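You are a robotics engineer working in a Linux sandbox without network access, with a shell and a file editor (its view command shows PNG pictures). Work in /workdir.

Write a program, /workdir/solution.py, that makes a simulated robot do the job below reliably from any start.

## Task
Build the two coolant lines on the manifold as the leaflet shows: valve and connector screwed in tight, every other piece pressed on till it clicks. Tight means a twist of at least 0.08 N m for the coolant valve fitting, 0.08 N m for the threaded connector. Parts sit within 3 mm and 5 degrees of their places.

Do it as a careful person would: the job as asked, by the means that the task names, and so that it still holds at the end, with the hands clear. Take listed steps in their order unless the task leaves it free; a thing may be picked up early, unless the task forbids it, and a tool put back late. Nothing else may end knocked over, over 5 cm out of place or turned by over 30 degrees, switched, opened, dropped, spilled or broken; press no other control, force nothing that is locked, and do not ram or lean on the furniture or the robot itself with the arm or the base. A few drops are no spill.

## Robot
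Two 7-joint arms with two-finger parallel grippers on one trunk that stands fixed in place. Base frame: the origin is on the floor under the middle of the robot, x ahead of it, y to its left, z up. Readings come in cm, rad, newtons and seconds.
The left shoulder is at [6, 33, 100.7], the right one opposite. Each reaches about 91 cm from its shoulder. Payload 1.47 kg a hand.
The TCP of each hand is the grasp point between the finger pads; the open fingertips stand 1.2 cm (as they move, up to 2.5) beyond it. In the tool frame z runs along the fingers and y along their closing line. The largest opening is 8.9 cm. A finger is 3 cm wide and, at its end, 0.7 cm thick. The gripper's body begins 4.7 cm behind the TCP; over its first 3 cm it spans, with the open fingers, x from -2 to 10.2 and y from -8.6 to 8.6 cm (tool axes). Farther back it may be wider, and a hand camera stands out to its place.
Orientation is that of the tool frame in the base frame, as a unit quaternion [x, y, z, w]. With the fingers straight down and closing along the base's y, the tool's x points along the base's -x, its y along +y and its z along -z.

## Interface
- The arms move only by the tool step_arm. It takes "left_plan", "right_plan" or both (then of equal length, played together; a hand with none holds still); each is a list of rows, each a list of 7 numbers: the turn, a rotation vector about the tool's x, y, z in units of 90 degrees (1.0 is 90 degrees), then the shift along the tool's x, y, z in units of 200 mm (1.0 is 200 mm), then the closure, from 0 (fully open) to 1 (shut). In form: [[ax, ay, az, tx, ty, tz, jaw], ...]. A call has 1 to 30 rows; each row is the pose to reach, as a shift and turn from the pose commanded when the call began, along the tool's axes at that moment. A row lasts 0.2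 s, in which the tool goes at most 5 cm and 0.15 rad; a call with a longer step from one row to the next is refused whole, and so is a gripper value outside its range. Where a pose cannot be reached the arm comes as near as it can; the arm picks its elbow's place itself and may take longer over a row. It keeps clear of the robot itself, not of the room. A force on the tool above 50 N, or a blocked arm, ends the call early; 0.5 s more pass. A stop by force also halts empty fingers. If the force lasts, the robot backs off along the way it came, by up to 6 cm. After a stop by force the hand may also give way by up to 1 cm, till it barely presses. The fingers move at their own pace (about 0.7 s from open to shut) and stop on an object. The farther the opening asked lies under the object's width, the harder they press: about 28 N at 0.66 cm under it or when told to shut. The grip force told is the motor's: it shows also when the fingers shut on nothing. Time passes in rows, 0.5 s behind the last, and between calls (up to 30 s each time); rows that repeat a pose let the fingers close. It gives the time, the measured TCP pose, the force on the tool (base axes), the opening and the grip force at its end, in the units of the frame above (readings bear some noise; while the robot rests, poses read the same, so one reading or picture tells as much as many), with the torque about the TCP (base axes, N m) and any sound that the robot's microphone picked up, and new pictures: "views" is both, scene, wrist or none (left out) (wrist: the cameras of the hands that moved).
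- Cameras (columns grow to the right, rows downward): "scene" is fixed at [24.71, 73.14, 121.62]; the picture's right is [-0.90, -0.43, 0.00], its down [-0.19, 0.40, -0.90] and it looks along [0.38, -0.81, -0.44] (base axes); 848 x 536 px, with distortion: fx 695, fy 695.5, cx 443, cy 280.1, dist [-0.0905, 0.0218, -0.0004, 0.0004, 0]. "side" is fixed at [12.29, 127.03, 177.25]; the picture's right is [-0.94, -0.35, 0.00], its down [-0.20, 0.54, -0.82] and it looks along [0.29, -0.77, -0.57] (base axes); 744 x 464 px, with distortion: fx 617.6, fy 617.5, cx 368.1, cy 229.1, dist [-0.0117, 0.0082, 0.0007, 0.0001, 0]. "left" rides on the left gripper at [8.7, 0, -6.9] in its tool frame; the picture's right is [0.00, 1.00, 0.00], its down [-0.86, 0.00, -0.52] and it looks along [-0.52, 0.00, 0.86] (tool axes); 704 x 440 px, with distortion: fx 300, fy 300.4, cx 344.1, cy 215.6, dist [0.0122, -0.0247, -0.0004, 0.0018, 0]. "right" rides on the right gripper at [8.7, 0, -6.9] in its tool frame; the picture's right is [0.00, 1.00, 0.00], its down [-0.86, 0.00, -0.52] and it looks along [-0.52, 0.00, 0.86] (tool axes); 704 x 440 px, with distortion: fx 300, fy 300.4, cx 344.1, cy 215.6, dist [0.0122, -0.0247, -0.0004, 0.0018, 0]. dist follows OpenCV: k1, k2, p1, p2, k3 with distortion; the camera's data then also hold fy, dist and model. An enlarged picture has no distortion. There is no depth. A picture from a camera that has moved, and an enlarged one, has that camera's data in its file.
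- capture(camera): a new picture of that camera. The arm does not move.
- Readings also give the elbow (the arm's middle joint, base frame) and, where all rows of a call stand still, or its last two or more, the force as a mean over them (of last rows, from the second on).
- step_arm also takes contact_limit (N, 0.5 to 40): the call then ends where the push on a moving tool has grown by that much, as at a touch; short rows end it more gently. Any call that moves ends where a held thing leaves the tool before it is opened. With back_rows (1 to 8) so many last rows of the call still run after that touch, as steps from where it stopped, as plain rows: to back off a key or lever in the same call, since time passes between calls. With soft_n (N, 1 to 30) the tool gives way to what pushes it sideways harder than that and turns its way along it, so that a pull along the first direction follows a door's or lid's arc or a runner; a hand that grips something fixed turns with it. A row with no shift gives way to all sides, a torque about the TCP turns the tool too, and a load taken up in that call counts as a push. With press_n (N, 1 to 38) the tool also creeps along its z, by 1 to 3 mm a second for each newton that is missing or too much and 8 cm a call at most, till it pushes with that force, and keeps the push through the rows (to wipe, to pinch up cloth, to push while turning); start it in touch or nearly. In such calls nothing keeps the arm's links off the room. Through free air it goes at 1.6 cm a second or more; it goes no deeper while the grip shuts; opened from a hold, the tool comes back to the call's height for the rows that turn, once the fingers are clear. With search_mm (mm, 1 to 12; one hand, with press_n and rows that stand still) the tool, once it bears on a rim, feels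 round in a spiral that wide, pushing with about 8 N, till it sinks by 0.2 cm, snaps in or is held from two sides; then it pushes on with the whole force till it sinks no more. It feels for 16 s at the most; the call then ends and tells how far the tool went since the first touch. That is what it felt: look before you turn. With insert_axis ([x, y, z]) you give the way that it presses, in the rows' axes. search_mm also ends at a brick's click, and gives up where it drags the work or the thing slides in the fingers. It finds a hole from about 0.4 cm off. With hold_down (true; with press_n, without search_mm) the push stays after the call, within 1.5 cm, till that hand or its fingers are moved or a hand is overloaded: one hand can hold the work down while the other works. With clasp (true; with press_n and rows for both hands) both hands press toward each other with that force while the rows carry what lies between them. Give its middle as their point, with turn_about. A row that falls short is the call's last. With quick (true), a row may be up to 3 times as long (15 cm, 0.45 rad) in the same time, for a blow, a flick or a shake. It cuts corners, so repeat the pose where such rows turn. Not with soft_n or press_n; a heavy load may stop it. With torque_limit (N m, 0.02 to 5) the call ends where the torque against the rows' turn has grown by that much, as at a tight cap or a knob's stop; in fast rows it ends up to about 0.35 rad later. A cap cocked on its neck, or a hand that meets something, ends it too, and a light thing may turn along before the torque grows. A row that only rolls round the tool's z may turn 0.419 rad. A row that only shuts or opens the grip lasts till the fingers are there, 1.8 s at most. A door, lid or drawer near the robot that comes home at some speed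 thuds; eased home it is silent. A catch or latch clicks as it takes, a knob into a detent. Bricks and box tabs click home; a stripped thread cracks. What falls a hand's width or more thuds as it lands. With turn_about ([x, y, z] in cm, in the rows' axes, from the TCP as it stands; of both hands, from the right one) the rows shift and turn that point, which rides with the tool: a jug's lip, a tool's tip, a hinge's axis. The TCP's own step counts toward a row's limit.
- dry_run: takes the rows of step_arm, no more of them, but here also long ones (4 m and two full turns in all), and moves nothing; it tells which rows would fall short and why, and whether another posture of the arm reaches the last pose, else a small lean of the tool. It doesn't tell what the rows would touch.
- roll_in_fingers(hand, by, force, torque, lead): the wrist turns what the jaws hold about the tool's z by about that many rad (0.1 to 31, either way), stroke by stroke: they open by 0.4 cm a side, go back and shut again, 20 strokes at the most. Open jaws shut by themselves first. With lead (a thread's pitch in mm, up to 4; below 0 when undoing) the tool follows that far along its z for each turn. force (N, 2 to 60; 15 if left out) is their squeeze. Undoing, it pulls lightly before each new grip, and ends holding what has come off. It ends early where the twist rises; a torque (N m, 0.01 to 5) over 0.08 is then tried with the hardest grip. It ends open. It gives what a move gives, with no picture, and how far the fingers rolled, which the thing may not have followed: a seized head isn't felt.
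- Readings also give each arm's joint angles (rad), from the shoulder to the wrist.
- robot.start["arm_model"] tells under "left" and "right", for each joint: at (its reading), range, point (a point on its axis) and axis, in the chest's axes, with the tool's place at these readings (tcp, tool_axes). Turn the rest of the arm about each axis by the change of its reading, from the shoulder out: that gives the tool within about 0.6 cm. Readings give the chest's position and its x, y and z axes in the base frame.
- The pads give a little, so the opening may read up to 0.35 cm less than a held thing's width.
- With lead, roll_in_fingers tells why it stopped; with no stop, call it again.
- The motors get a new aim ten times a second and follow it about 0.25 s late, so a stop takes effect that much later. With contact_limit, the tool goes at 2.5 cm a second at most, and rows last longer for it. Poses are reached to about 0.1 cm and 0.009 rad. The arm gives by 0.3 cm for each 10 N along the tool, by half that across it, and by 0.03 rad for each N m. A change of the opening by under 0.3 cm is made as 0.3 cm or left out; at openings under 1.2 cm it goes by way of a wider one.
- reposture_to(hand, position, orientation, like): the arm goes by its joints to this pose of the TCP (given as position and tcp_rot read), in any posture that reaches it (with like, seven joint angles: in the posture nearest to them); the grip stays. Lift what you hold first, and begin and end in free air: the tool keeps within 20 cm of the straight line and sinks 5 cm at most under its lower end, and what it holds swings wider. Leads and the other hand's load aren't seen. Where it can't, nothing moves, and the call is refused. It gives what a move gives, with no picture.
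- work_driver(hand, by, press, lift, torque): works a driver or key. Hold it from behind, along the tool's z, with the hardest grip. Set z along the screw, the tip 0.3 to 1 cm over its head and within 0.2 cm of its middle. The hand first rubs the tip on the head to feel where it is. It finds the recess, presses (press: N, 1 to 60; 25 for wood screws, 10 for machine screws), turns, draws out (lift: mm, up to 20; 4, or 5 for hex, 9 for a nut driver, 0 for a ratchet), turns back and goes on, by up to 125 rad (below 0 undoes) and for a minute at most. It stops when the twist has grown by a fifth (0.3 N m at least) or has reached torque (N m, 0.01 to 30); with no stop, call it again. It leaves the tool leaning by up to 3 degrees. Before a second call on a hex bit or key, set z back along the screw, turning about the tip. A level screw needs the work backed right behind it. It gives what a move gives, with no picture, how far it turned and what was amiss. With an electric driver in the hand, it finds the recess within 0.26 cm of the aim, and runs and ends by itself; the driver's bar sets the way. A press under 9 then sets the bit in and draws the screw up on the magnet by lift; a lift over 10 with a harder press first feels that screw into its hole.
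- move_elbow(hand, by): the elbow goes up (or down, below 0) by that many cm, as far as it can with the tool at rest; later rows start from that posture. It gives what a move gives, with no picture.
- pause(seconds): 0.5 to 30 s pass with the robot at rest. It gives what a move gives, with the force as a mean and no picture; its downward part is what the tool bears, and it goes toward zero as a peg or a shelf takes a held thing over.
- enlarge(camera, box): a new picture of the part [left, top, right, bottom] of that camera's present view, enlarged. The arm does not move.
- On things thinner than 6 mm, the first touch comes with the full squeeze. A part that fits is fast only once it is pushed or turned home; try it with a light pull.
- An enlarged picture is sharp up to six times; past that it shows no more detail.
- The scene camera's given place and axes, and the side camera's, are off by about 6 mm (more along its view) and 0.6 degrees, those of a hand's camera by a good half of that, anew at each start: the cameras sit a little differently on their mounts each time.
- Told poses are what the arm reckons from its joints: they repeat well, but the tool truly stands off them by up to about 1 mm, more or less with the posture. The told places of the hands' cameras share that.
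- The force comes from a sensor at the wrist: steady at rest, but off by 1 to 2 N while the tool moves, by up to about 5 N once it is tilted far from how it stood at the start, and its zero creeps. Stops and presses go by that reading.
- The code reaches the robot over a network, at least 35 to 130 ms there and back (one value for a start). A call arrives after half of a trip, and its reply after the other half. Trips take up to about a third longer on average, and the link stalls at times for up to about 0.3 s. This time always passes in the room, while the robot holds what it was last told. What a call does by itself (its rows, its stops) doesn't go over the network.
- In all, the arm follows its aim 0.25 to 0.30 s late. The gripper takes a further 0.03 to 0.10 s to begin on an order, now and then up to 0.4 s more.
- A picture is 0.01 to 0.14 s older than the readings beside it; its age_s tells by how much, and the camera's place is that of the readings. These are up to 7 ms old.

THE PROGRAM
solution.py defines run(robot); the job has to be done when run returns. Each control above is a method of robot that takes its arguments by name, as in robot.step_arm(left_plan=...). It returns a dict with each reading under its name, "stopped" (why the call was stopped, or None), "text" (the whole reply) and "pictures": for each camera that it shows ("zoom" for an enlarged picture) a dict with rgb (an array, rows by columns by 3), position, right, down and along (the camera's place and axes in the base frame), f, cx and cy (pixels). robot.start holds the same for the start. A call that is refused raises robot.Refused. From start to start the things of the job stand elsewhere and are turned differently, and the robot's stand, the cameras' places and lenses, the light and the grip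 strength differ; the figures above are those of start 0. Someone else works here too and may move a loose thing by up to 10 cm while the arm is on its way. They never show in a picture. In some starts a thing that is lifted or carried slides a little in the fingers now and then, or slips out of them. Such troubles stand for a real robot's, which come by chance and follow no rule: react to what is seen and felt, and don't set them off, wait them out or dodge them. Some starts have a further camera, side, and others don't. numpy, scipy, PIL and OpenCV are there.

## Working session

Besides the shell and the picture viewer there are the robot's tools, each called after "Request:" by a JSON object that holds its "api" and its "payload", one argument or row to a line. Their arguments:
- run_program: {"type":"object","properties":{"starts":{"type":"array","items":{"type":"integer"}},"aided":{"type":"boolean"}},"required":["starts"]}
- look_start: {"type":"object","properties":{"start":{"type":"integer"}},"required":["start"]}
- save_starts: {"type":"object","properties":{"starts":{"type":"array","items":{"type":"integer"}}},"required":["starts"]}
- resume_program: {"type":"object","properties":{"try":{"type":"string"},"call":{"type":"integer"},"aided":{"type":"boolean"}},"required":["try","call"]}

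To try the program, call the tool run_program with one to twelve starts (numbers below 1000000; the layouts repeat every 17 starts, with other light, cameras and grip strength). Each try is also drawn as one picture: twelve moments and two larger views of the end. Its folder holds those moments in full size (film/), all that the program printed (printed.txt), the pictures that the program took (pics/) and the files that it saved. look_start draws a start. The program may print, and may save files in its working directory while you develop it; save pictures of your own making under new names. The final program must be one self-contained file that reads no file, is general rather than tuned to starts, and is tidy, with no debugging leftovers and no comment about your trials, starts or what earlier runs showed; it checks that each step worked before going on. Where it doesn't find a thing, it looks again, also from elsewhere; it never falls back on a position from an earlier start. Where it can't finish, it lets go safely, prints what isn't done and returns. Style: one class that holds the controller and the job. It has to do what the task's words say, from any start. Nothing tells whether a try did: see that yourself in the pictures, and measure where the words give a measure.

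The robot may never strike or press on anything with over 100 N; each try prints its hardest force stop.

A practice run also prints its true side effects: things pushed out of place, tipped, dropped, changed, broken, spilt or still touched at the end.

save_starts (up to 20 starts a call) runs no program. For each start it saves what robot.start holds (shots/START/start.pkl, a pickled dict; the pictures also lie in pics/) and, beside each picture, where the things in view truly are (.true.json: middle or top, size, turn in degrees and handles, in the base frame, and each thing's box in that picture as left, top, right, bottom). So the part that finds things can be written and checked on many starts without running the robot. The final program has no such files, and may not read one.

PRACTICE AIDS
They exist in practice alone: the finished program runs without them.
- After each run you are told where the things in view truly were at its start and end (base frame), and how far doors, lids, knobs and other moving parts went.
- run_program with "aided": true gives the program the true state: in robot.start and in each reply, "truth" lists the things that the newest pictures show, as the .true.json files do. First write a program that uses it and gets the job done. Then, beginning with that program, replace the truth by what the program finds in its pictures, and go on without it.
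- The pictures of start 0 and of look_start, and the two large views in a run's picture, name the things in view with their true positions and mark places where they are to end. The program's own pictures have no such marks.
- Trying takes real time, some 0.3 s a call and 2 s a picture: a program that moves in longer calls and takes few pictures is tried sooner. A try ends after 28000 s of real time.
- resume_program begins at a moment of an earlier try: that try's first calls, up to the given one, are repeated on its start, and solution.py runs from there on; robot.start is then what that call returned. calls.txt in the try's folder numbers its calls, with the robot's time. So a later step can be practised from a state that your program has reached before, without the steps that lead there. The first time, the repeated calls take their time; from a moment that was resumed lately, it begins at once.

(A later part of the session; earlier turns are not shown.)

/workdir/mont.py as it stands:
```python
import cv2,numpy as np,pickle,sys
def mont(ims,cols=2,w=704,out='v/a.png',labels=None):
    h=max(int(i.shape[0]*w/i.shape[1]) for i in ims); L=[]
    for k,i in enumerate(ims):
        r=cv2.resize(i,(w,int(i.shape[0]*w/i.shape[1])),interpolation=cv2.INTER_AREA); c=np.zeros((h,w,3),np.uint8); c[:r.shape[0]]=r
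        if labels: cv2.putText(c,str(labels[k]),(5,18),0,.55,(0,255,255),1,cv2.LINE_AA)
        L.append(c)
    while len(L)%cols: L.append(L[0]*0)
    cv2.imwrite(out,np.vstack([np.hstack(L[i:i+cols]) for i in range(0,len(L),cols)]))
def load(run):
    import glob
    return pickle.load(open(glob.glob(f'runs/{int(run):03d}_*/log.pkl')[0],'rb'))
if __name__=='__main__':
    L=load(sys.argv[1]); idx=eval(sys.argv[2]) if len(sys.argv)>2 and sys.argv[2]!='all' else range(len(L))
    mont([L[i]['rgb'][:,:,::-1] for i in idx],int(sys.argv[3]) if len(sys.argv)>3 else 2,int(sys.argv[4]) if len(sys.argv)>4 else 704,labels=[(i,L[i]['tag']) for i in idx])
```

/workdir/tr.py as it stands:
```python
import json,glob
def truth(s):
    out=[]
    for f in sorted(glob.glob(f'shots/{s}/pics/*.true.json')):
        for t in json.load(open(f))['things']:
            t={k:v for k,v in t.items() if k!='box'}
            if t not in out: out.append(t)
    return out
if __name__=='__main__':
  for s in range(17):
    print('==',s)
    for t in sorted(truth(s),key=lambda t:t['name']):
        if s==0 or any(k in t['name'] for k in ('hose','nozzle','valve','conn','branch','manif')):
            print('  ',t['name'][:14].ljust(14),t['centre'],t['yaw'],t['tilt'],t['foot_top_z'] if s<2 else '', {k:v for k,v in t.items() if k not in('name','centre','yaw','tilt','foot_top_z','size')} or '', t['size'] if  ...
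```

```bash
cd /workdir && sed -n 330,650p src/g_class.py
```

```text
        self.grip(hand, WIDEST)
        outward = target - self.shoulder(hand)
        found = []
        for heading, pitch, spin in product((np.arctan2(outward[1], outward[0]), 0.0, 0.7, -0.7),
                                            np.radians([0, 20, 40, 60, 80]), np.radians(np.arange(0, 360, 45))):
            turn = rot_z(heading) @ rot_y(-pitch) @ TOOL_DOWN @ rot_z(spin)
            sight = turn @ CAMERA[:3, :3] @ unit([0, -0.25, 1])
            tool = pose(turn, target - distance * sight - turn @ CAMERA[:3, 3])
            spot = self.posture(hand, tool, self.joints(hand)) if sight[2] < -0.45 and self.hand_room(hand, tool) > 1.5 else None
            if spot:
                hidden = headroom(self.terrain.fingers[2], target - np.arange(3, distance, 0.3)[:, None] * sight) < 0
                found.append(Record(joints=spot.joints, cost=spot.cost + 2 * hidden, sight=sight, turn=turn))
        return found

    def go_to_vantage(self, hand, spots, dislike):
        """Takes the camera to the best of these vantages that the arm can get to."""
        if not spots:
            raise Setback("no place to look from")
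        spots = sorted(spots, key=lambda spot: spot.cost + dislike(spot))[:6]
        spot = next((spot for spot in spots if self.route(hand, self.joints(hand), spot.joints) is not None), spots[0])
        self.travel(hand, spot.joints)
        return spot

    def close_views(self, hand, target, radius, steepness, toward=None):
        """Two near views of a target from different sides, looking down about this steeply and about this way."""
        def dislike(spot):
            return 4 * abs(spot.sight[2] + steepness) + (0 if toward is None else 4 * (1 - unit(spot.sight[:2]) @ toward[:2]))

        spots = []
        for distance in (14, 18, 23, 28):
            spots += self.vantages(hand, target, distance) if len(spots) < 40 else []
        first = self.go_to_vantage(hand, spots, dislike)
        views = [self.look_at(hand, target, radius)]
        self.go_to_vantage(hand, spots, lambda spot: dislike(spot) + 0.2 * length(spot.joints - first.joints)
                           + 5 * max(0, 1.0 - angle_between(spot.sight, first.sight)))
        return views + [self.look_at(hand, target, radius)]

    def nearest_hand(self, point):
        return min(self.hands, key=lambda hand: length(point - self.shoulder(hand)) - 4 * (hand == self.active))

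    def find_bench(self):
        """Finds the manifold in the hands' first views, else in views with the hands turned."""
        views = [self.view(hand, self.lens[hand]) for hand in HANDS]
        for swing in (0.5, -1.0, 0.5, None):
            bench, score = find_manifold(views)
            if score > 0.4:
                break
            if swing is None:
                raise Setback("the manifold is not to be seen")
            for hand in HANDS:
                self.glide(hand, turned(self.tool(hand), rot_z(swing), self.tool(hand)[:3, 3]), contact_limit=8)
                views.append(self.view(hand, self.call("capture", camera=hand)["pictures"][hand]))
        self.bench, self.ends = {hand: bench for hand in HANDS}, bench_ends(views, bench)
        self.set_lane(0.88)

    def calibrate_hand(self, hand):
        """Measures the bench frame, as this arm reckons it, and its camera's mount from views of the manifold."""
        target = BLOCK_TOP / 2 * Z
        spots = self.vantages(hand, target, 17) + self.vantages(hand, target, 25)
        seen, views = [], []

        def sameness(spot):
            return -2.5 * min((0.5 * length(rot_vector(spot.turn @ old.turn.T)) + 2 * angle_between(spot.sight, old.sight)
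                               for old in seen), default=-2 * spot.sight[2])

        while len(views) < 13:
            seen.append(self.go_to_vantage(hand, spots, sameness))
            views.append(self.look_at(hand, target, 9))
            if len(views) in (7, 10, 13):
                bench, mount, marks = calibrate(views, find_manifold(views, pose())[0])
                if marks >= 16:
                    self.bench[hand], self.mount[hand] = self.bench[hand] @ bench, mount
                    self.hands.append(hand)
                    return
        print(f"The {hand} camera could not be calibrated.")

    def built(self):
        return [step.part for step in self.steps if step.part]

    def others(self, part):
        return [other for other in self.loose if other is not part]

    def terrain_with(self, parts):
        return make_terrain(with_parts(self.ground, parts))

    def remap(self):
        self.terrain = self.terrain_with(self.loose + self.built())

    def survey(self, distance=30.0):
        """Looks over the whole bench: finds the loose parts and maps all else."""
        stations = [((-3, beside, 0), (0, 0, -1)) for beside in (-29, 0, 29)]
        stations += [((7, beside, 0), (0, 0, -1)) for beside in (-16, 16)]
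        stations += [((3, beside, 0), (0.6, 0.01 * beside, -1)) for beside in (-35, -11, 11, 33)]
        first = self.nearest_hand(self.tool(self.active)[:3, 3]) == "left"
        views, (height, width) = [], self.lens["left"]["rgb"].shape[:2]
        for target, sight in sorted(stations, key=lambda station: station[0][1], reverse=first):
            hand = self.nearest_hand(target)
            try:
                self.go_to_vantage(hand, self.vantages(hand, np.array(target, float), distance),
                                   lambda spot: 5 * angle_between(spot.sight, sight) + 1.5 * (1 + spot.turn[1, 1]))
            except Setback:
                continue
            views += [self.look(hand, (left * width, 0, (left + 0.57) * width, 0.68 * height)) for left in (0, 0.43)]
        if len(views) < 6:
            raise Setback("the bench cannot be looked over")
        self.ends = np.sort([*self.ends, *bench_ends(views, pose())])[[0, -1]]
        front, back = free_depth(views)
        wanted = [step.shape for step in self.steps if not step.part]
        self.loose = find_parts(views, (BACK > front - 2) & (BACK < back + 1) & (BESIDE < 48), wanted, self.built())
        self.ground = map_ground(views, front, back, self.loose + self.built())
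        self.remap()
        self.set_lane(1.0)

    def inspect(self, part, views):
        """Fits a loose part and its neighbours to near views."""
        everything = self.loose + self.built()
        for near in sorted(self.loose, key=lambda other: distance_between(other, part)):
            if distance_between(near, part) < 7:
                trial = Record(shape=near.shape, frame=near.frame)
                if refine(trial, views, [other for other in everything if other is not near]) > 0.42:
                    near.frame = trial.frame
                elif near is part:
                    raise Setback(f"the {part.shape.name} is not where it was")
        self.remap()

    # ------------------------------------------------------------ planning

    def approach(self, hand, tool, terrain, near=None):
        """The posture for a tool pose that the arm can also come down to from over everything, or None."""
        found = self.posture(hand, tool, near, terrain)
        rise = max(5.5, 2.0 - headroom(terrain.passing, carry(tool, np.vstack(hand_points(3.0)))))
        return found if found and self.posture(hand, shifted(tool, rise * Z), terrain=terrain) else None

    def best_pinch(self, part, others, hands, for_fitting, sequel):
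        """The best way for one of the hands to take a part that also allows what is to follow, or None.

        The sequel gives the worth of what follows, or None, from a hand, the part's pose in it and the width.
        """
        terrain = self.terrain_with(others)
        options = pinches(part, terrain, for_fitting)
        for option in options:
            option.merit += 0.15 * min(self.setbacks, 3) * self.random.normal()
        plans, settled, worth = [], set(), {}
        for option in sorted(options, key=lambda option: -option.merit):
            held, attitude = inverse(option.tool) @ part.frame, np.round(option.tool[:3, :3], 2).tobytes()
            for hand in hands if attitude not in settled else ():
                key = hand, *np.round(8 * held[:3, 2]), *np.round(4 * held[:3, 3])
                if key not in worth:
                    worth[key] = sequel(hand, held, option.width)
                if worth[key] is not None:
                    settled.add(attitude)
                    found = self.approach(hand, option.tool, terrain)
                    if found:
                        plans.append(Record(**vars(option), hand=hand, joints=found.joints, held=held, fitting=for_fitting,
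                                            value=option.merit + worth[key] - 0.4 * found.cost + 0.2 * (hand == self.active)))
            if len(plans) > 24:
                break
        return max(plans, key=lambda plan: plan.value, default=None)

    def best_tool(self, hand, tools, terrain, near=None):
        """Of tool poses with their merit, the best one that the arm reaches, or None."""
        plans = []
        outward = unit((tools[0][0][:3, 3] - self.shoulder(hand)) * [1, 1, 0]) if tools else None
        for tool, merit in sorted(tools, key=lambda entry: -entry[1] - entry[0][:3, 2] @ outward):
            found = self.approach(hand, tool, terrain, near) if len(plans) < 5 else None
            if found:
                plans.append(Record(tool=tool, joints=found.joints, value=merit - 0.4 * found.cost))
        return max(plans, key=lambda plan: plan.value, default=None)

    def fitting_pinch(self, part, step, hands):
        """The best way to take a part from where it lies straight to its place, with the earlier steps done."""
        earlier = self.steps[:self.steps.index(step)]
        others = [other for other in self.others(part) if self.step_of(other) not in earlier]
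        others += [before.part or before for before in earlier]
        terrain = self.terrain_with(others)

        def sequel(hand, held, width):
            plan = self.best_tool(hand, upright_tools(step, held, width, terrain, True), terrain)
            return plan and plan.value

        return self.best_pinch(part, others, hands, True, sequel)

    def step_of(self, part):
        """The last step that may still need this part."""
        return [step for step in self.steps if step.shape is part.shape and not step.part][-1]

    def lies_ready(self, part):
        """Whether the fingers get a good hold of a part where it lies, in a way that fits its step."""
        plan = self.fitting_pinch(part, self.step_of(part), self.hands)
        return plan is not None and plan.merit > (1.0 if part.shape is FLAT_NOZZLE else 2.0)

    def places_for(self, part, clear_of):
        """Free spots, each as a list of poses for a part: first where it would lie ready, then anywhere else."""
        heights = with_parts(self.ground, self.others(part) + self.built())
        here, around, spare = part.frame, spread(heights, 0.8), []
        spots = [spot for spot in free_spots(heights, part.shape) if not clear_of or length(spot - middle_of(clear_of)) > 12]
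        for spot in spots[:8]:
            ready, free = [], []
            for heading in np.radians([0, 180, 90, 270, 45, 135, 225, 315]):
                part.frame = laid_down(part.shape, spot, heading, pose(rot(np.pi / 2 * X)))
                if headroom(around, carry(part.frame, part.shape.skin)) > -0.1 and max(apart(part.frame, here)) > 0.7:
                    (ready if self.lies_ready(part) else free).append((spot, heading))
            part.frame = here
            if free and length(spot - carry(here, part.shape.middle)) > 5:
                spare.append(free)
            if ready:
                yield ready
        yield from spare

    def moving_pinch(self, part, places, hands):
        """The best way to take a part to one of these places."""
        others = self.others(part) + self.built()
        terrain = self.terrain_with(others)

        def sequel(hand, held, width):
            plan = self.best_tool(hand, laying_tools(part.shape, places, held, width, terrain, 0.5), terrain)
            return plan and plan.value

        return self.best_pinch(part, others, hands, False, sequel)

    def ease(self, part, others):
        """The merit of the best way to pick a part up at all, among these others and what is built."""
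        plan = self.best_pinch(part, others + self.built(), self.hands, False, lambda *_: 0.0)
        return plan.merit if plan else -np.inf

    # ------------------------------------------------------------ handling

    def plan_closely(self, part, planner):
        """Looks closely at a loose part and brings the hand above it, as the planner (given the hands) says."""
        plan = planner(self.hands)
        if plan is None:
            return None
        hand, middle = plan.hand, middle_of(part)
        self.inspect(part, self.close_views(hand, middle, 7.0, 0.87))
        plan = planner([hand])
        if plan:
            self.hover(hand, plan.tool, plan.joints, 5.5)
            if coverage(part.shape, part.frame, self.look_at(hand, middle, 7.0)) < 0.7:
                raise Setback(f"the {part.shape.name} has been moved")
        return plan

    def take(self, part, planner):
        """Picks up a loose part as the planner says, and tells whether it found a way."""
        plan = self.plan_closely(part, planner)
        if plan is None:
            return False
        hand = plan.hand
        self.grip(hand, plan.opening)
        self.move_freely(hand, shifted(plan.tool, -2.2 * plan.down))
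        shallow = plan.depth < 0.3
        if shallow:
            self.move_freely(hand, shifted(plan.tool, -0.5 * plan.down), 0.5)
        touched = self.glide(hand, shifted(plan.tool, 0.35 * shallow * plan.down), 0.06 if shallow else 0.25, contact_limit=3)
        miss = (self.tool(hand) - plan.tool)[:3, 3]
        if touched:
            self.glide(hand, shifted(self.tool(hand), -0.02 * plan.down))
        if -miss @ plan.down > max(0.2, plan.depth - 0.3):
            raise Setback(f"the fingers met something beside the {part.shape.name}")
        self.grip(hand, 0.0)
        if not -0.5 - 0.8 * (part.shape is VALVE) < self.width(hand) - plan.width < 0.3 + 0.8 * (part.shape is VALVE):
            raise Setback(f"the fingers did not close on the {part.shape.name}")
        slid = (self.tool(hand) - plan.tool)[:3, 3] @ plan.tool[:3, :3] * [1, 0, 1]
        self.held = Record(hand=hand, part=part, pose=shifted(plan.held, -slid), width=self.width(hand))
        if part.shape is VALVE and plan.fitting:
            self.held.pose[1, 3] = np.sign(self.held.pose[1, 1]) * (self.held.width / 2 - 1.08)
        self.loose.remove(part)
        self.remap()
        self.move_freely(hand, shifted(self.tool(hand), -1.5 * plan.down), 0.5)
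        self.rise(hand, 3.5)
        self.check_hold()
        return True

    def check_hold(self):
        """Makes sure that the part is still in the fingers, and sees how it sits there."""
        hand, shape = self.held.hand, self.held.part.shape
        if abs(self.width(hand) - self.held.width) > 0.5:
            raise Setback(f"the {shape.name} slipped out of the fingers")
        tool = self.tool(hand)
        frame = tool @ self.held.pose
        view = self.look_at(hand, carry(frame, shape.middle), shape.radius + 1.2)
        firm = np.array([0.7, 0.7 if shape is VALVE else 3.0, 0.7, 2.5, 2.5, 2.5])[:, None] * np.kron(np.eye(2), tool[:3, :3].T)
        alike = [other for other in self.loose + self.built() if other.shape.colour == shape.colour]
        for spreads in ((0.6, 0.4, 0.3, 0.2), (0.15, 0.1, 0.07, 0.07, 0.05)):
            frame = fit(shape, frame, evidence(shape, frame, [view], alike, 2 * spreads[0]), spreads, firm)
        if coverage(shape, frame, view) < 0.35:
            raise Setback(f"the {shape.name} is not seen in the fingers")
        ends = np.outer([0, shape.height], Z)
        if length(carry(frame, ends) - carry(tool @ self.held.pose, ends)).max() > 0.25:
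            self.held.pose = inverse(tool) @ frame

    def release(self):
        """Opens the fingers, and tells where the part is left."""
        hand, part = self.held.hand, self.held.part
        part.frame, self.held = self.tool(hand) @ self.held.pose, None
        self.grip(hand, min(WIDEST, self.width(hand) + 0.15 + 2 * PLAY))
        return part

    def lay_down(self, places):
        hand = self.held.hand
        tools = laying_tools(self.held.part.shape, places, self.held.pose, self.held.width, self.terrain, 2.5)
        plan = self.best_tool(hand, tools, self.terrain, self.joints(hand))
        if plan is None:
            raise Setback(f"no place to lay the {self.held.part.shape.name} down")
        self.hover(hand, plan.tool, plan.joints, 4.0)
        self.move_freely(hand, shifted(plan.tool, 1.2 * Z))
        self.glide(hand, shifted(plan.tool, -0.1 * Z), 0.15, contact_limit=2.5)
        self.loose.append(self.release())
        self.remap()
        self.rise(hand, 4.0)

    def move_aside(self, part, clear_of=None):
        """Moves a part to a better place, and tells whether the fingers could get at it."""
        if self.ease(part, self.others(part)) > -np.inf:
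            for places in self.places_for(part, clear_of):
                if self.take(part, lambda hands: self.moving_pinch(part, places, hands)):
                    self.lay_down(places)
                    return True
        return False

    def uncover(self, part):
        """Moves away a neighbour that hinders the fingers, and tells whether one could be moved."""
```

```bash
cd /workdir && sed -n 650,935p src/g_class.py; cat e13.py; cat an.py; cat sim.py
```

```text
        """Moves away a neighbour that hinders the fingers, and tells whether one could be moved."""
        alone = self.ease(part, [])
        eases = {other: self.ease(part, [other]) for other in self.others(part) if distance_between(other, part) < 12}
        return any(self.move_aside(other, part) for other in sorted(eases, key=eases.get) if eases[other] < alone - 0.1)

    def best_push(self, part, hands):
        """The best way for one of the hands to push a part to where it has more room, or None."""
        heights = with_parts(self.ground, self.others(part) + self.built())
        terrain, plans = make_terrain(heights), []

        def worth(placed):
            ease = max((pinch.merit for pinch in pinches(placed, terrain, False)), default=0)
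            return ease + room_around(placed, heights) + 0.05 * min(length(placed.frame[:2, 3]), 14)

        least = worth(part) + 0.3
        for shift, placed in slides(part, heights):
            gain = worth(placed) - least
            tools = pushing_tools(part, shift, terrain, self.terrain) if gain > 0 else []
            for hand in hands:
                plan = self.best_tool(hand, tools, self.terrain)
                if plan and self.posture(hand, shifted(plan.tool, shift), plan.joints, terrain):
                    plans.append(Record(tool=plan.tool, joints=plan.joints, hand=hand, shift=shift,
                                        value=plan.value + gain - 0.08 * length(shift)))
        return max(plans, key=lambda plan: plan.value, default=None)

    def nudge(self, part):
        """Pushes a part out of a tight place with the fingertips, and tells whether there was a way."""
        plan = self.plan_closely(part, lambda hands: self.best_push(part, hands))
        if plan is None:
            return False
        hand = plan.hand
        self.grip(hand, 0.0)
        self.move_freely(hand, shifted(plan.tool, 2.5 * Z))
        if not self.glide(hand, plan.tool, 0.25, contact_limit=3):
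            self.glide(hand, shifted(plan.tool, plan.shift + 0.5 * unit(plan.shift)), 0.3, contact_limit=5)
            self.glide(hand, shifted(self.tool(hand), -0.3 * unit(plan.shift)))
        self.rise(hand, 4.0)
        self.survey()
        return True

    def lay_out(self):
        """Moves the parts so that each lies ready for its step, while nothing stands in the way yet."""
        dealt_with = []
        for _ in range(16):
            part = next((part for part in self.loose if part not in dealt_with and not self.lies_ready(part)), None)
            if part is None:
                return
            if self.move_aside(part) or not (self.uncover(part) or self.nudge(part)):
                dealt_with.append(part)

    def fetch(self, step):
        for _ in range(6):
            parts = [part for part in self.loose if part.shape is step.shape]
            if not parts:
                raise Setback(f"the {step.shape.name} is not to be found")
            parts.sort(key=lambda part: length(part.frame[:2, 3]))
            if any(self.take(part, lambda hands: self.fitting_pinch(part, step, hands)) for part in parts):
                return
            if not any(remedy(part) for remedy in (self.move_aside, self.uncover, self.nudge) for part in parts):
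                break
        raise Setback(f"the fingers cannot get at the {step.shape.name}")

    def set_on(self, step):
        """Stands the held part in its port or on its ball; one that goes on a ball is pressed as hard as the grip bears."""
        hand, name = self.held.hand, step.shape.name
        plan = self.best_tool(hand, upright_tools(step, self.held.pose, self.held.width, self.terrain), self.terrain, self.joints(hand))
        if plan is None:
            raise Setback(f"the {name} is not held in a way that fits")
        foot = plan.tool @ self.held.pose
        self.hover(hand, plan.tool, plan.joints, 3.0)
        self.move_freely(hand, shifted(plan.tool, 2.5 * Z))
        self.check_hold()
        options = [tool for tool, _ in upright_tools(step, self.held.pose, self.held.width, self.terrain)]
        goal = min(options, key=lambda tool: length(rot_vector(tool[:3, :3] @ plan.tool[:3, :3].T)), default=None)
        if goal is None or length(rot_vector(goal[:3, :3] @ plan.tool[:3, :3].T)) > 0.6:
            raise Setback(f"the {name} has slid in the fingers")
        self.move_freely(hand, shifted(goal, 1.8 * Z), 0.5)
        self.move_freely(hand, shifted(goal, 1.3 * Z), 0.25)
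        clicks = self.clicks
        self.glide(hand, shifted(goal, -0.25 * Z), 0.1, contact_limit=4)

        def height():
            return (self.tool(hand) @ self.held.pose - foot)[2, 3] - SEATED * bool(step.below)

        first = height()
        if first > 0.22:
            self.feel_in(hand, 8, 4)
        if height() > 0.42 + 0.1 * (first - height() > 0.3):
            raise Setback(f"the {name} did not find its place")
        if step.below and self.clicks == clicks:
            self.push(hand, GRIP_BEARS)
        step.part, step.done = self.release(), self.clicks > clicks
        step.part.frame[:3, 3] = foot[:3, 3]
        self.remap()
        self.rise(hand, 2.0)

    def reach_down(self, place, turns, opening, twist=0.0):
        """Brings a hand above a place, fingertips down, in one of these headings; it may have to twist from there."""
        plans = []
        for hand, turn in product(self.hands, turns):
            tool = pose(rot_z(turn) @ TOOL_DOWN, place + fingertip(opening) * Z)
            found = [self.posture(hand, turned(tool, rot_z(share * twist), place), terrain=self.terrain) for share in (0, 0.5, 1)]
            if all(found) and abs(found[0].joints - found[2].joints).max() < abs(twist) + 0.8:
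                plans.append((sum(f.cost for f in found) / 3 + 0.1 * length(found[0].joints - self.joints(hand))
                              - 0.5 * (hand == self.active), hand, tool, found[0].joints))
        if not plans:
            raise Setback("no arm reaches the place from above")
        _, hand, tool, joints = min(plans, key=lambda plan: plan[0])
        self.use(hand)
        self.hover(hand, tool, joints, 3.0)
        self.grip(hand, opening)
        return hand, tool

    def pinch_top(self, step, twist=0.0, by_body=False):
        """Takes a fitting that stands in its port from above: by its ball, or the valve by its body beside the handle."""
        height, width, turns = step.shape.height - 1.25, 1.45, np.radians(np.arange(0, 360, 30))
        if by_body:
            height, width, turns = 2.4, 2.15, yaw_of(step.part.frame) + np.radians([90, 270])
        hand, tool = self.reach_down(step.part.frame[:3, 3] + height * Z, turns, width + 1.35, twist)
        self.move_freely(hand, shifted(tool, (step.shape.height - height + 0.25) * Z))
        self.move_freely(hand, tool, 0.3)
        self.grip(hand, 0.0)
        if abs(self.width(hand) - width) > 0.25:
            raise Setback(f"the fingers did not close on the {step.shape.name}")
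        return hand, tool

    def turn_in_port(self, step, twist):
        """Lifts a fitting just off its thread, turns it and sets it down again."""
        hand, tool = self.pinch_top(step, twist)
        self.glide(hand, shifted(tool, 0.27 * Z), 0.1)
        self.twist(hand, twist)
        self.glide(hand, shifted(self.tool(hand), -0.5 * Z), 0.08, contact_limit=4)
        self.let_go_of_top(hand)
        step.part.frame = step.part.frame @ pose(rot_z(twist))

    def let_go_of_top(self, hand):
        self.relax(hand)
        self.grip(hand, self.width(hand) + 1.35)
        self.rise(hand, 2.0)

    def screw_in(self, step):
        """Starts a fitting's thread under a light push, and runs it in till a little of it is left."""
        hand, tool = self.pinch_top(step, -0.8)
        self.glide(hand, shifted(tool, -0.3 * Z), 0.1)
        self.twist(hand, -0.8)
        self.glide(hand, self.tool(hand))
        self.call("roll_in_fingers", hand=hand, by=THREAD_TURNS * 2 * np.pi - 1.3, force=15, torque=0.06, lead=THREAD_PITCH_MM)
        self.aim[hand], step.part.frame[2, 3] = self.told(hand), step.frame[2, 3]
        self.let_go_of_top(hand)

    def tighten(self, step):
        """Turns a fitting on in small steps till it resists enough, and tells whether it did."""
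        hand, twists = self.pinch_top(step, -1.9)[0], [0.0, 0.0]
        while len(twists) < 22 and np.mean(twists[-2:]) < TIGHT_NM:
            self.twist(hand, -0.1 if max(twists[-2:]) < 0.05 else -0.04)
            twists.append(self.borne(hand)[5])
        self.let_go_of_top(hand)
        return np.mean(twists[-2:]) >= TIGHT_NM

    def turn_valve_on(self, step, angle):
        """Turns the tight valve further by its body, which bears more twist than its ball."""
        hand = self.pinch_top(step, -angle, by_body=True)[0]
        self.twist(hand, -angle, swing=0.03)
        self.let_go_of_top(hand)
        step.part.frame = step.part.frame @ pose(rot_z(-angle))

    def press_on(self, step):
        """Presses a part that sits on its ball down with the fingertips, till it clicks."""
        top = step.frame[:3, 3] + step.shape.height * Z
        turns = np.radians([0, 180] if step.shape.wide else np.arange(0, 360, 30))
        hand, tool = self.reach_down(top, turns, 3.3 if step.shape is BRANCH else 0.0)
        self.move_freely(hand, shifted(tool, 0.8 * Z))
        self.glide(hand, shifted(tool, -0.3 * Z), 0.1, contact_limit=3)
        step.done = self.push(hand, HARDEST_PUSH)
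        self.glide(hand, shifted(tool, 1.5 * Z))
        self.rise(hand, 1.0)

    def examine(self, step):
        """Looks at a step's place, notes how its part stands there, and tells how far that is from finished."""
        middle, facing = carry(step.frame, step.shape.middle), step.part.frame[:3, 1] if step.shape is VALVE else None
        views = self.close_views(self.nearest_hand(middle), middle, step.shape.radius + 2.5, 0.55, facing)
        part, others = Record(shape=step.shape, frame=step.part.frame), [part for part in self.built() if part is not step.part]
        score = refine(part, views, others + self.loose, 0.4)
        offset = (part.frame - step.frame)[:3, 3]
        turn = step.frame[:3, :3].T @ part.frame[:3, :3]
        found = Record(score=score, aside=length(offset[:2]), high=offset[2], tilt=angle_between(turn[:, 2], Z),
                       twist=yaw_of(turn))
        if score < 0.3 or found.aside > 0.4 or found.high > 0.75 or found.tilt > 0.25:
            step.part, step.done = None, False
            raise Setback(f"the {step.shape.name} does not stand in its place")
        step.part.frame = step.frame @ pose(rot_z(found.twist), max(found.high, 0) * Z)
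        self.remap()
        return found

    def fasten(self, step):
        """Screws a fitting tight. Its thread takes whole turns, so the valve's handle is first set as it is to end."""
        found = self.examine(step)
        if found.high > 0.25:
            for _ in range(5 if step.shape is VALVE else 0):
                if abs(found.twist - TIGHTENING) > 0.06:
                    self.turn_in_port(step, np.clip(TIGHTENING - found.twist, -2, 2))
                    found = self.examine(step)
            self.screw_in(step)
        step.done = any(self.tighten(step) for _ in range(4))
        for _ in range(2 if step.done and step.shape is VALVE else 0):
            short = self.examine(step).twist
            if not 0.035 < short < 0.5:
                break
            self.turn_valve_on(step, short)

    def carry_out(self, step):
        if step.part is None:
            self.fetch(step)
            self.set_on(step)
        if not step.done and step.below:
            self.examine(step)
            self.press_on(step)
        elif not step.done:
            self.fasten(step)
        if self.examine(step).high > 0.25 or not step.done:
            step.done = False
            raise Setback(f"the {step.shape.name} is not home")

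    def clear_hand(self):
        """Lays down what is still held, and gets the hand clear of things."""
        hand = self.active
        if self.held and self.width(hand) > 0.5:
            self.glide(hand, self.above(hand, self.tool(hand), 1.0), contact_limit=15)
            spots = free_spots(with_parts(self.ground, self.loose + self.built()), self.held.part.shape)
            self.lay_down(list(product(spots[:4], np.radians(np.arange(0, 360, 45)))))
        self.held = None
        if self.opening[hand] == 0:
            self.grip(hand, self.width(hand) + 2 * PLAY)
        self.glide(hand, self.above(hand, self.tool(hand), 1.0), contact_limit=15)

    def recover(self):
        self.clear_hand()
        self.survey(30.0 - 3 * (self.setbacks % 3))

    def persist(self, action, remedy):
        """Does something, again after a remedy each time it does not work out, and tells whether it did."""
        for self.setbacks in range(ATTEMPTS):
            try:
                if self.setbacks:
                    remedy()
                action()
                return True
            except Setback as setback:
                print(f"Setback: {setback}.")
        return False

    def prepare(self):
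        if self.ends is None:
            self.find_bench()
        for hand in sorted(HANDS, key=lambda hand: -length(self.shoulder(hand))):
            if hand not in self.hands and length(self.shoulder(hand)[:2]) < 78:
                self.calibrate_hand(hand)
        if not self.hands:
            raise Setback("no camera could be calibrated")
        self.set_lane(1.0)
        self.survey()

    def build(self):
        self.persist(self.lay_out, self.recover)
        return all(self.persist(lambda: self.carry_out(step), self.recover) for step in self.steps if not step.done)

    def withdraw(self):
        if self.held or self.opening[self.active] == 0:
            self.clear_hand()
        for hand in HANDS:
            self.rest(hand)

    def run(self):
        built = self.persist(self.prepare, lambda: self.active and self.clear_hand()) and self.build()
        if self.active:
            self.persist(self.withdraw, self.clear_hand)
        undone = [step.shape.name for step in self.steps if not step.done]
        print("Both coolant lines are built." if built else "Not done: " + ", ".join(undone))


def run(robot):
    CoolantLines(robot).run()
def EXP(s,robot):
    import builtins
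    def tell(tag,name):
        h=s.active; r=robot.capture(camera=h); T=r['truth']
        builtins.print(tag,[(t['centre'],t['yaw'],t['tilt']) for t in T if any(n in t['name'] for n in name.split()) and t['centre'][2]>75.5],'w',s.width(h),'F',s.borne(h))
    globals()['GRIP_BEARS']=6
    st=s.steps[3]; f=st.frame; st.frame=f@pose(rot_z(0.12)); s.set_on(st); st.frame=f; tell('seated','branch')
    def square(z):
        hand,tool=s.reach_down(st.frame[:3,3]+z*Z,np.radians([90,270]),3.0)
        s.move_freely(hand,shifted(tool,3.0*Z)); s.move_freely(hand,tool,0.3); s.grip(hand,0.0); tell('grip','branch'); return hand
    hand=square(1.9); s.let_go_of_top(hand); tell('squared','branch')
    s.press_on(st); tell('pressed','branch')
    hand=square(1.9)
    for a in(-0.05,-0.05,-0.05,0.05,0.05,0.05): s.twist(hand,a); tell(a,'branch short conn')
    s.let_go_of_top(hand); tell('end','branch short conn')
    st.part.frame=st.frame; s.remap()
    for st in s.steps[4:6]:
        s.fetch(st); s.set_on(st); tell('seated','round'); builtins.print(vars(s.examine(st))); s.press_on(st); tell('pressed','round'); builtins.print(vars(s.examine(st)))
from dev import *
exec(src('src/[a-f]*.py')); exec(src('src/g*.py'))
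ALLS=[VALVE,CONNECTOR,SHORT_HOSE,LONG_HOSE,BRANCH,ROUND_NOZZLE,ROUND_NOZZLE,FLAT_NOZZLE]; SH={s.name:s for s in ALLS}
def V(p):
    q=dict(p); q['rgb']=cv2.imdecode(p['rgb'],1)[:,:,::-1]; v=make_view(q,p['white'],p['mount'],p['w'],p['bench']); v.p=p; return v
def parts_of(L): return [Record(shape=SH[n],frame=f) for n,f in L]
def hshow(H):
    im=cv2.applyColorMap((np.sqrt(np.clip(H,0,12)/12)*255).astype(np.uint8),cv2.COLORMAP_TURBO); im[H<0]=0
    return im[70:280][::-1,::-1]
def draw(v,parts=None):
    im=np.clip(v.rgb*1.6,0,255).astype(np.uint8)[:,:,::-1].copy()
    if parts is None:
        parts=parts_of(v.p['parts'])
        if v.p['held']: parts.append(Record(shape=SH[v.p['held'][0]],frame=v.p['tool']@v.p['held'][1]))
    for p in parts:
        for cc in cv2.findContours(covered(v,[p]),cv2.RETR_LIST,1)[0]: cv2.polylines(im,[cc],True,(255,255,255),1)
    return im
def show(run,s,idx,cols=3,w=500):
    P=log(run,s)['pics']; mont([draw(V(P[i])) for i in idx],cols,w,labels=[f"{i} c{P[i]['n']} {P[i]['tag'][-28:]}" for i in idx])
def listing(run,s):
    print(' '.join(f"{i}:c{p['n']}:{p['tag'].split('/')[-1][:6]}" for i,p in enumerate(log(run,s)['pics']) if p['tag'] not in('survey','calibrate_hand')))
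if __name__=='__main__':
    a=sys.argv
    if len(a)==3: listing(int(a[1]),int(a[2]))
    else: show(int(a[1]),int(a[2]),eval(a[3]),*map(int,a[4:]))
"""offline whole-job simulation: planning and routing only"""
import an
from st import *
import traceback
RUNS={**{s:43 for s in(0,1,3,5,6,7,9)},**{s:44 for s in(8,10,11,12,13,14,15,16)},2:39,4:37}
def survey_views(s):
    P=log(RUNS[s],s)['pics']; i=[p['tag'] for p in P].index('survey'); out=[]
    while i<len(P) and P[i]['tag']=='survey': out.append(V(P[i])); i+=1
    return out
def resurvey(s):
    views=survey_views(s); front,back=free_depth(views)
    loose=find_parts(views,(BACK>front-2)&(BACK<back+1)&(BESIDE<48),ALLS,[])
    pickle.dump((map_ground(views,front,back,loose),[(p.shape.name,p.frame) for p in loose],bench_ends(views,pose())),open(f'/tmp/sv{s}.pkl','wb'))
    return s,len(loose),bench_ends(views,pose()),round(front,1)
def surveyed(s):
    L=log(RUNS[s],s); tr=open(f'runs/{RUNS[s]:03d}_start{s}/trace.txt').read().splitlines()
    n=[int(l[1:l.index(']')]) for l in tr if '> survey' in l][0]
    c=CoolantLines(Mock(start(s),globals()))
    for k,v in _U(io.BytesIO(zlib.decompress(L['states'][n]))).load().items(): setattr(c,k,v)
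    g,loose,bench,lane,hands=L['snaps'][0]
    g,loose,ends=pickle.load(open(f'/tmp/sv{s}.pkl','rb')); c.ends=np.sort([*c.ends,*ends])[[0,-1]]
    c.ground,c.loose,c.bench,c.hands=g,parts_of(loose),bench,hands
    c.steps=leaflet_steps()
    if not hasattr(c,'resting') or c.resting is None: c.resting=dict.fromkeys(HANDS)
    c.remap(); c.set_lane(1.0)
    return c
from st import _U
def simulate(s,verbose=False,mod=None):
    c=surveyed(s); c.robot=M=Mock2(start(s),globals()); M.bind(c); out=[]; ymin=[0.0]; worst=[9.0]
    if mod: mod(c)
    step_arm=M.step_arm
    def sa(**k):
        r=step_arm(**k); h='left' if 'left_plan' in k else 'right'
        ymin[0]=min(ymin[0],c.arm_places(h,r[h+'_joint angles'])[1][:,1].min()); return r
    M.step_arm=sa
    M.roll_in_fingers=lambda **k:{'stopped':None,'text':''}
    c.look_at=lambda *a:None; c.inspect=lambda *a:None; c.check_hold=lambda:None; an.coverage=lambda *a:1.0
    want=[2.0]
    def grip(h,o):
        c.opening[h]=o; c.state[h+'_gripper_width']=o if o>0 else want[0]
    c.grip=grip
    bp=c.best_pinch
    def best_pinch(*a):
        p=bp(*a)
        if p: want[0]=p.width
        return p
    c.best_pinch=best_pinch
    pt=c.pinch_top
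    def pinch_top(step,twist=0.0,by_body=False):
        want[0]=2.15 if by_body else 1.45; return pt(step,twist,by_body)
    c.pinch_top=pinch_top
    po=c.press_on
    def press_on(step): want[0]=0.0; po(step)
    c.press_on=press_on
    c.push=lambda h,f:f>25
    c.relax=lambda h:None
    gl=c.glide
    def glide(h,goal,stride=1.5,swing=0.12,**o):
        if o.get('contact_limit')==3 and not c.held and c.opening[h]>0:
            low=headroom(c.ground,carry(goal,hand_points(round(c.opening[h],1))[0]))
            if low<0: gl(h,shifted(goal,-low*Z),stride,swing); return 'touch'
        return gl(h,goal,stride,swing,**o)
    c.glide=glide
    def tighten(step):
        h=c.pinch_top(step,-1.9)[0]; c.twist(h,-1.7); c.let_go_of_top(h)
        step.part.frame=step.frame@pose(rot_z(0.1)); return True
    c.tighten=tighten
    def examine(step):
        middle, facing = carry(step.frame, step.shape.middle), step.part.frame[:3, 1] if step.shape is VALVE else None
        c.close_views(c.nearest_hand(middle), middle, step.shape.radius + 2.5, 0.55, facing)
        tw=yaw_of(step.frame[:3,:3].T@step.part.frame[:3,:3]); hi=0.0 if step.done else 0.4
        step.part.frame=step.frame@pose(rot_z(tw),hi*Z); c.remap()
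        return Record(twist=tw,high=hi)
    c.examine=examine
    pushed=[None]; bpu=c.best_push
    def best_push(part,hands):
        p=bpu(part,hands); pushed[0]=p and (part,p); return p
    c.best_push=best_push
    def survey(*a):
        if pushed[0]:
            part,p=pushed[0]; pushed[0]=None; f=shifted(part.frame,p.shift); H=with_parts(c.ground,c.others(part))
            part.frame=shifted(f,-max(0,headroom(H,carry(f,part.shape.skin)))*Z); c.remap(); out.append(f'push:{part.shape.name[:3]}{p.shift[:2].round()}')
    c.survey=survey
    def note(name,fmt):
        f=getattr(c,name)
        def g(*a):
            t=time.process_time(); r=f(*a); m=fmt(a,r)
            if m: out.append(m); verbose and print(m,f'{time.process_time()-t:.0f}s',flush=True)
            return r
        setattr(c,name,g)
    note('lay_down',lambda a,r:'mv:'+c.loose[-1].shape.name[:3]+(str(middle_of(c.loose[-1]).round()) if verbose else ''))
    if verbose:
        for nm in('move_aside','uncover','nudge'): note(nm,lambda a,r,nm=nm:f'  {nm} {a[0].shape.name} {middle_of(a[0]).round()} {r}')
    note('carry_out',lambda a,r:a[0].shape.name[:3].upper())
    def pr(*a): out.append('!'+a[0].replace('Setback: ','')); verbose and print(*a,flush=True)
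    an.print=pr; an.ATTEMPTS=3
    t=time.process_time()
    try: ok=c.build(); c.persist(c.withdraw,c.clear_hand)
    except Exception: ok=False; out.append(traceback.format_exc()[-500:])
    return f"{s:2d} {'OK ' if ok else 'BAD'} rows{M.rows} cpu{time.process_time()-t:.0f} y{ymin[0]:.1f} lane{c.lane[0]:.1f} "+' '.join(out),c
def one(s): return simulate(s)[0]
if __name__=='__main__':
    S=eval(sys.argv[1])
    if len(sys.argv)>2:
        from multiprocessing import Pool
        print(Pool(2).map(resurvey,S))
    elif isinstance(S,int): print(simulate(S,True)[0])
    else:
        from multiprocessing import Pool
        for r in Pool(2).imap(one,S): print(r,flush=True)
```

```bash
cd /workdir && cat dev.py st.py tr.sh; ls runs | tail -12; cp -r src src_047
```

```text
import pickle,sys,time,glob,json,numpy as np
np.set_printoptions(precision=3,suppress=True,linewidth=160)
from tr import truth
from mont import mont
def src(pat='src/*.py'): return ''.join(open(f).read() for f in sorted(glob.glob(pat)))
def start(s): return pickle.load(open(f'shots/{s}/start.pkl','rb'))
class Mock:
    """ideal arm, no pictures"""
    def __init__(s,st,G): s.start=st; s.G=G; s.arms={h:G['arm_geometry'](st,h) for h in('left','right')}; s.n=0
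    def reposture_to(s,hand,position,orientation,like):
        s.n+=1; return {'stopped':None,hand+'_position':position,hand+'_tcp_rot':orientation,hand+'_joint angles':like}
    def step_arm(s,**k): return {'stopped':None}
    def enlarge(s,camera,box): return {'pictures':{'zoom':s.start['pictures'][camera]}}
    Refused=RuntimeError
def log(run,s): return pickle.load(open(f'runs/{run:03d}_start{s}/log.pkl','rb'))
class Mock2(Mock):
    """min-norm arm"""
    def bind(s,c): s.c=c; s.rows=0; s.el=[]
    def reply(s,h,q):
        G=s.G; T=G['forward'](s.arms[h],q)[0]
        return {'stopped':None,'text':'',h+'_position':T[:3,3],h+'_tcp_rot':G['Rotation'].from_matrix(T[:3,:3]).as_quat(),h+'_joint angles':q}
    def step_arm(s,**k):
        G=s.G; h='left' if 'left_plan' in k else 'right'; R=np.array(k[h+'_plan']); s.rows+=len(R); s.n+=1
        T=s.c.aim[h]@G['pose'](G['rot'](R[:,:3]*np.pi/2),R[:,3:6]*20); A=np.concatenate([s.c.aim[h][None],T]); d,a=G['apart'](A[:-1],A[1:]); assert d.max()<5 and a.max()<0.15 and len(R)<=30,(d.max(),a.max())
        return s.reply(h,_follow(G,s.arms[h],s.c.joints(h),np.concatenate([T,T[-1:]]))[-1])
    def move_elbow(s,hand,by):
        G=s.G; arm=s.arms[hand]; q=s.c.joints(hand); T=G['forward'](arm,q)[0]; z=lambda q:G['forward'](arm,q)[1][...,0,2]; goal=z(q)+by; s.el.append(round(by,1))
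        for _ in range(100):
            g=(z(q+1e-4*np.eye(7))-z(q)); n=_follow(G,arm,q+0.05*np.sign(by)*g/np.linalg.norm(g),[T])[-1]-q
            p=_follow(G,arm,q+0.03*n/np.linalg.norm(n),[T])[-1]
            if (z(p)-z(q))*by<=0 or (goal-z(q))*by<=0: break
            q=p
        return s.reply(hand,q)
def _follow(G,arm,q,T):
    for t in T: q=G['steer'](arm,q[None],t[None],4)[0]
    return [q]
from an import *
exec(open('dbg.py').read())
def load(run,s,n):
    c=CoolantLines(Mock(start(s%17),globals())); _load(c,log(run,s)['states'][n]); return c
#!/bin/bash
# tr.sh run start from to [filter]
awk -F'[][]' -v a=$3 -v b=$4 '$2>=a && $2<=b' /workdir/runs/$(printf %03d $1)_start$2/trace.txt | grep -v 'w8.8\|> close_views\|> check_hold' | sed "s/'contact_limit': /cl/; s/    step/ s/; s/  */ /g; s/\[ /[/g; s/ \]/]/g" | grep -E "${5:-.}" | cut -c1-${6:-200}
044_start10
044_start11
044_start12
044_start13
044_start14
044_start15
044_start16
044_start8
045_start2
045_start3
046_start2
047_start2
```

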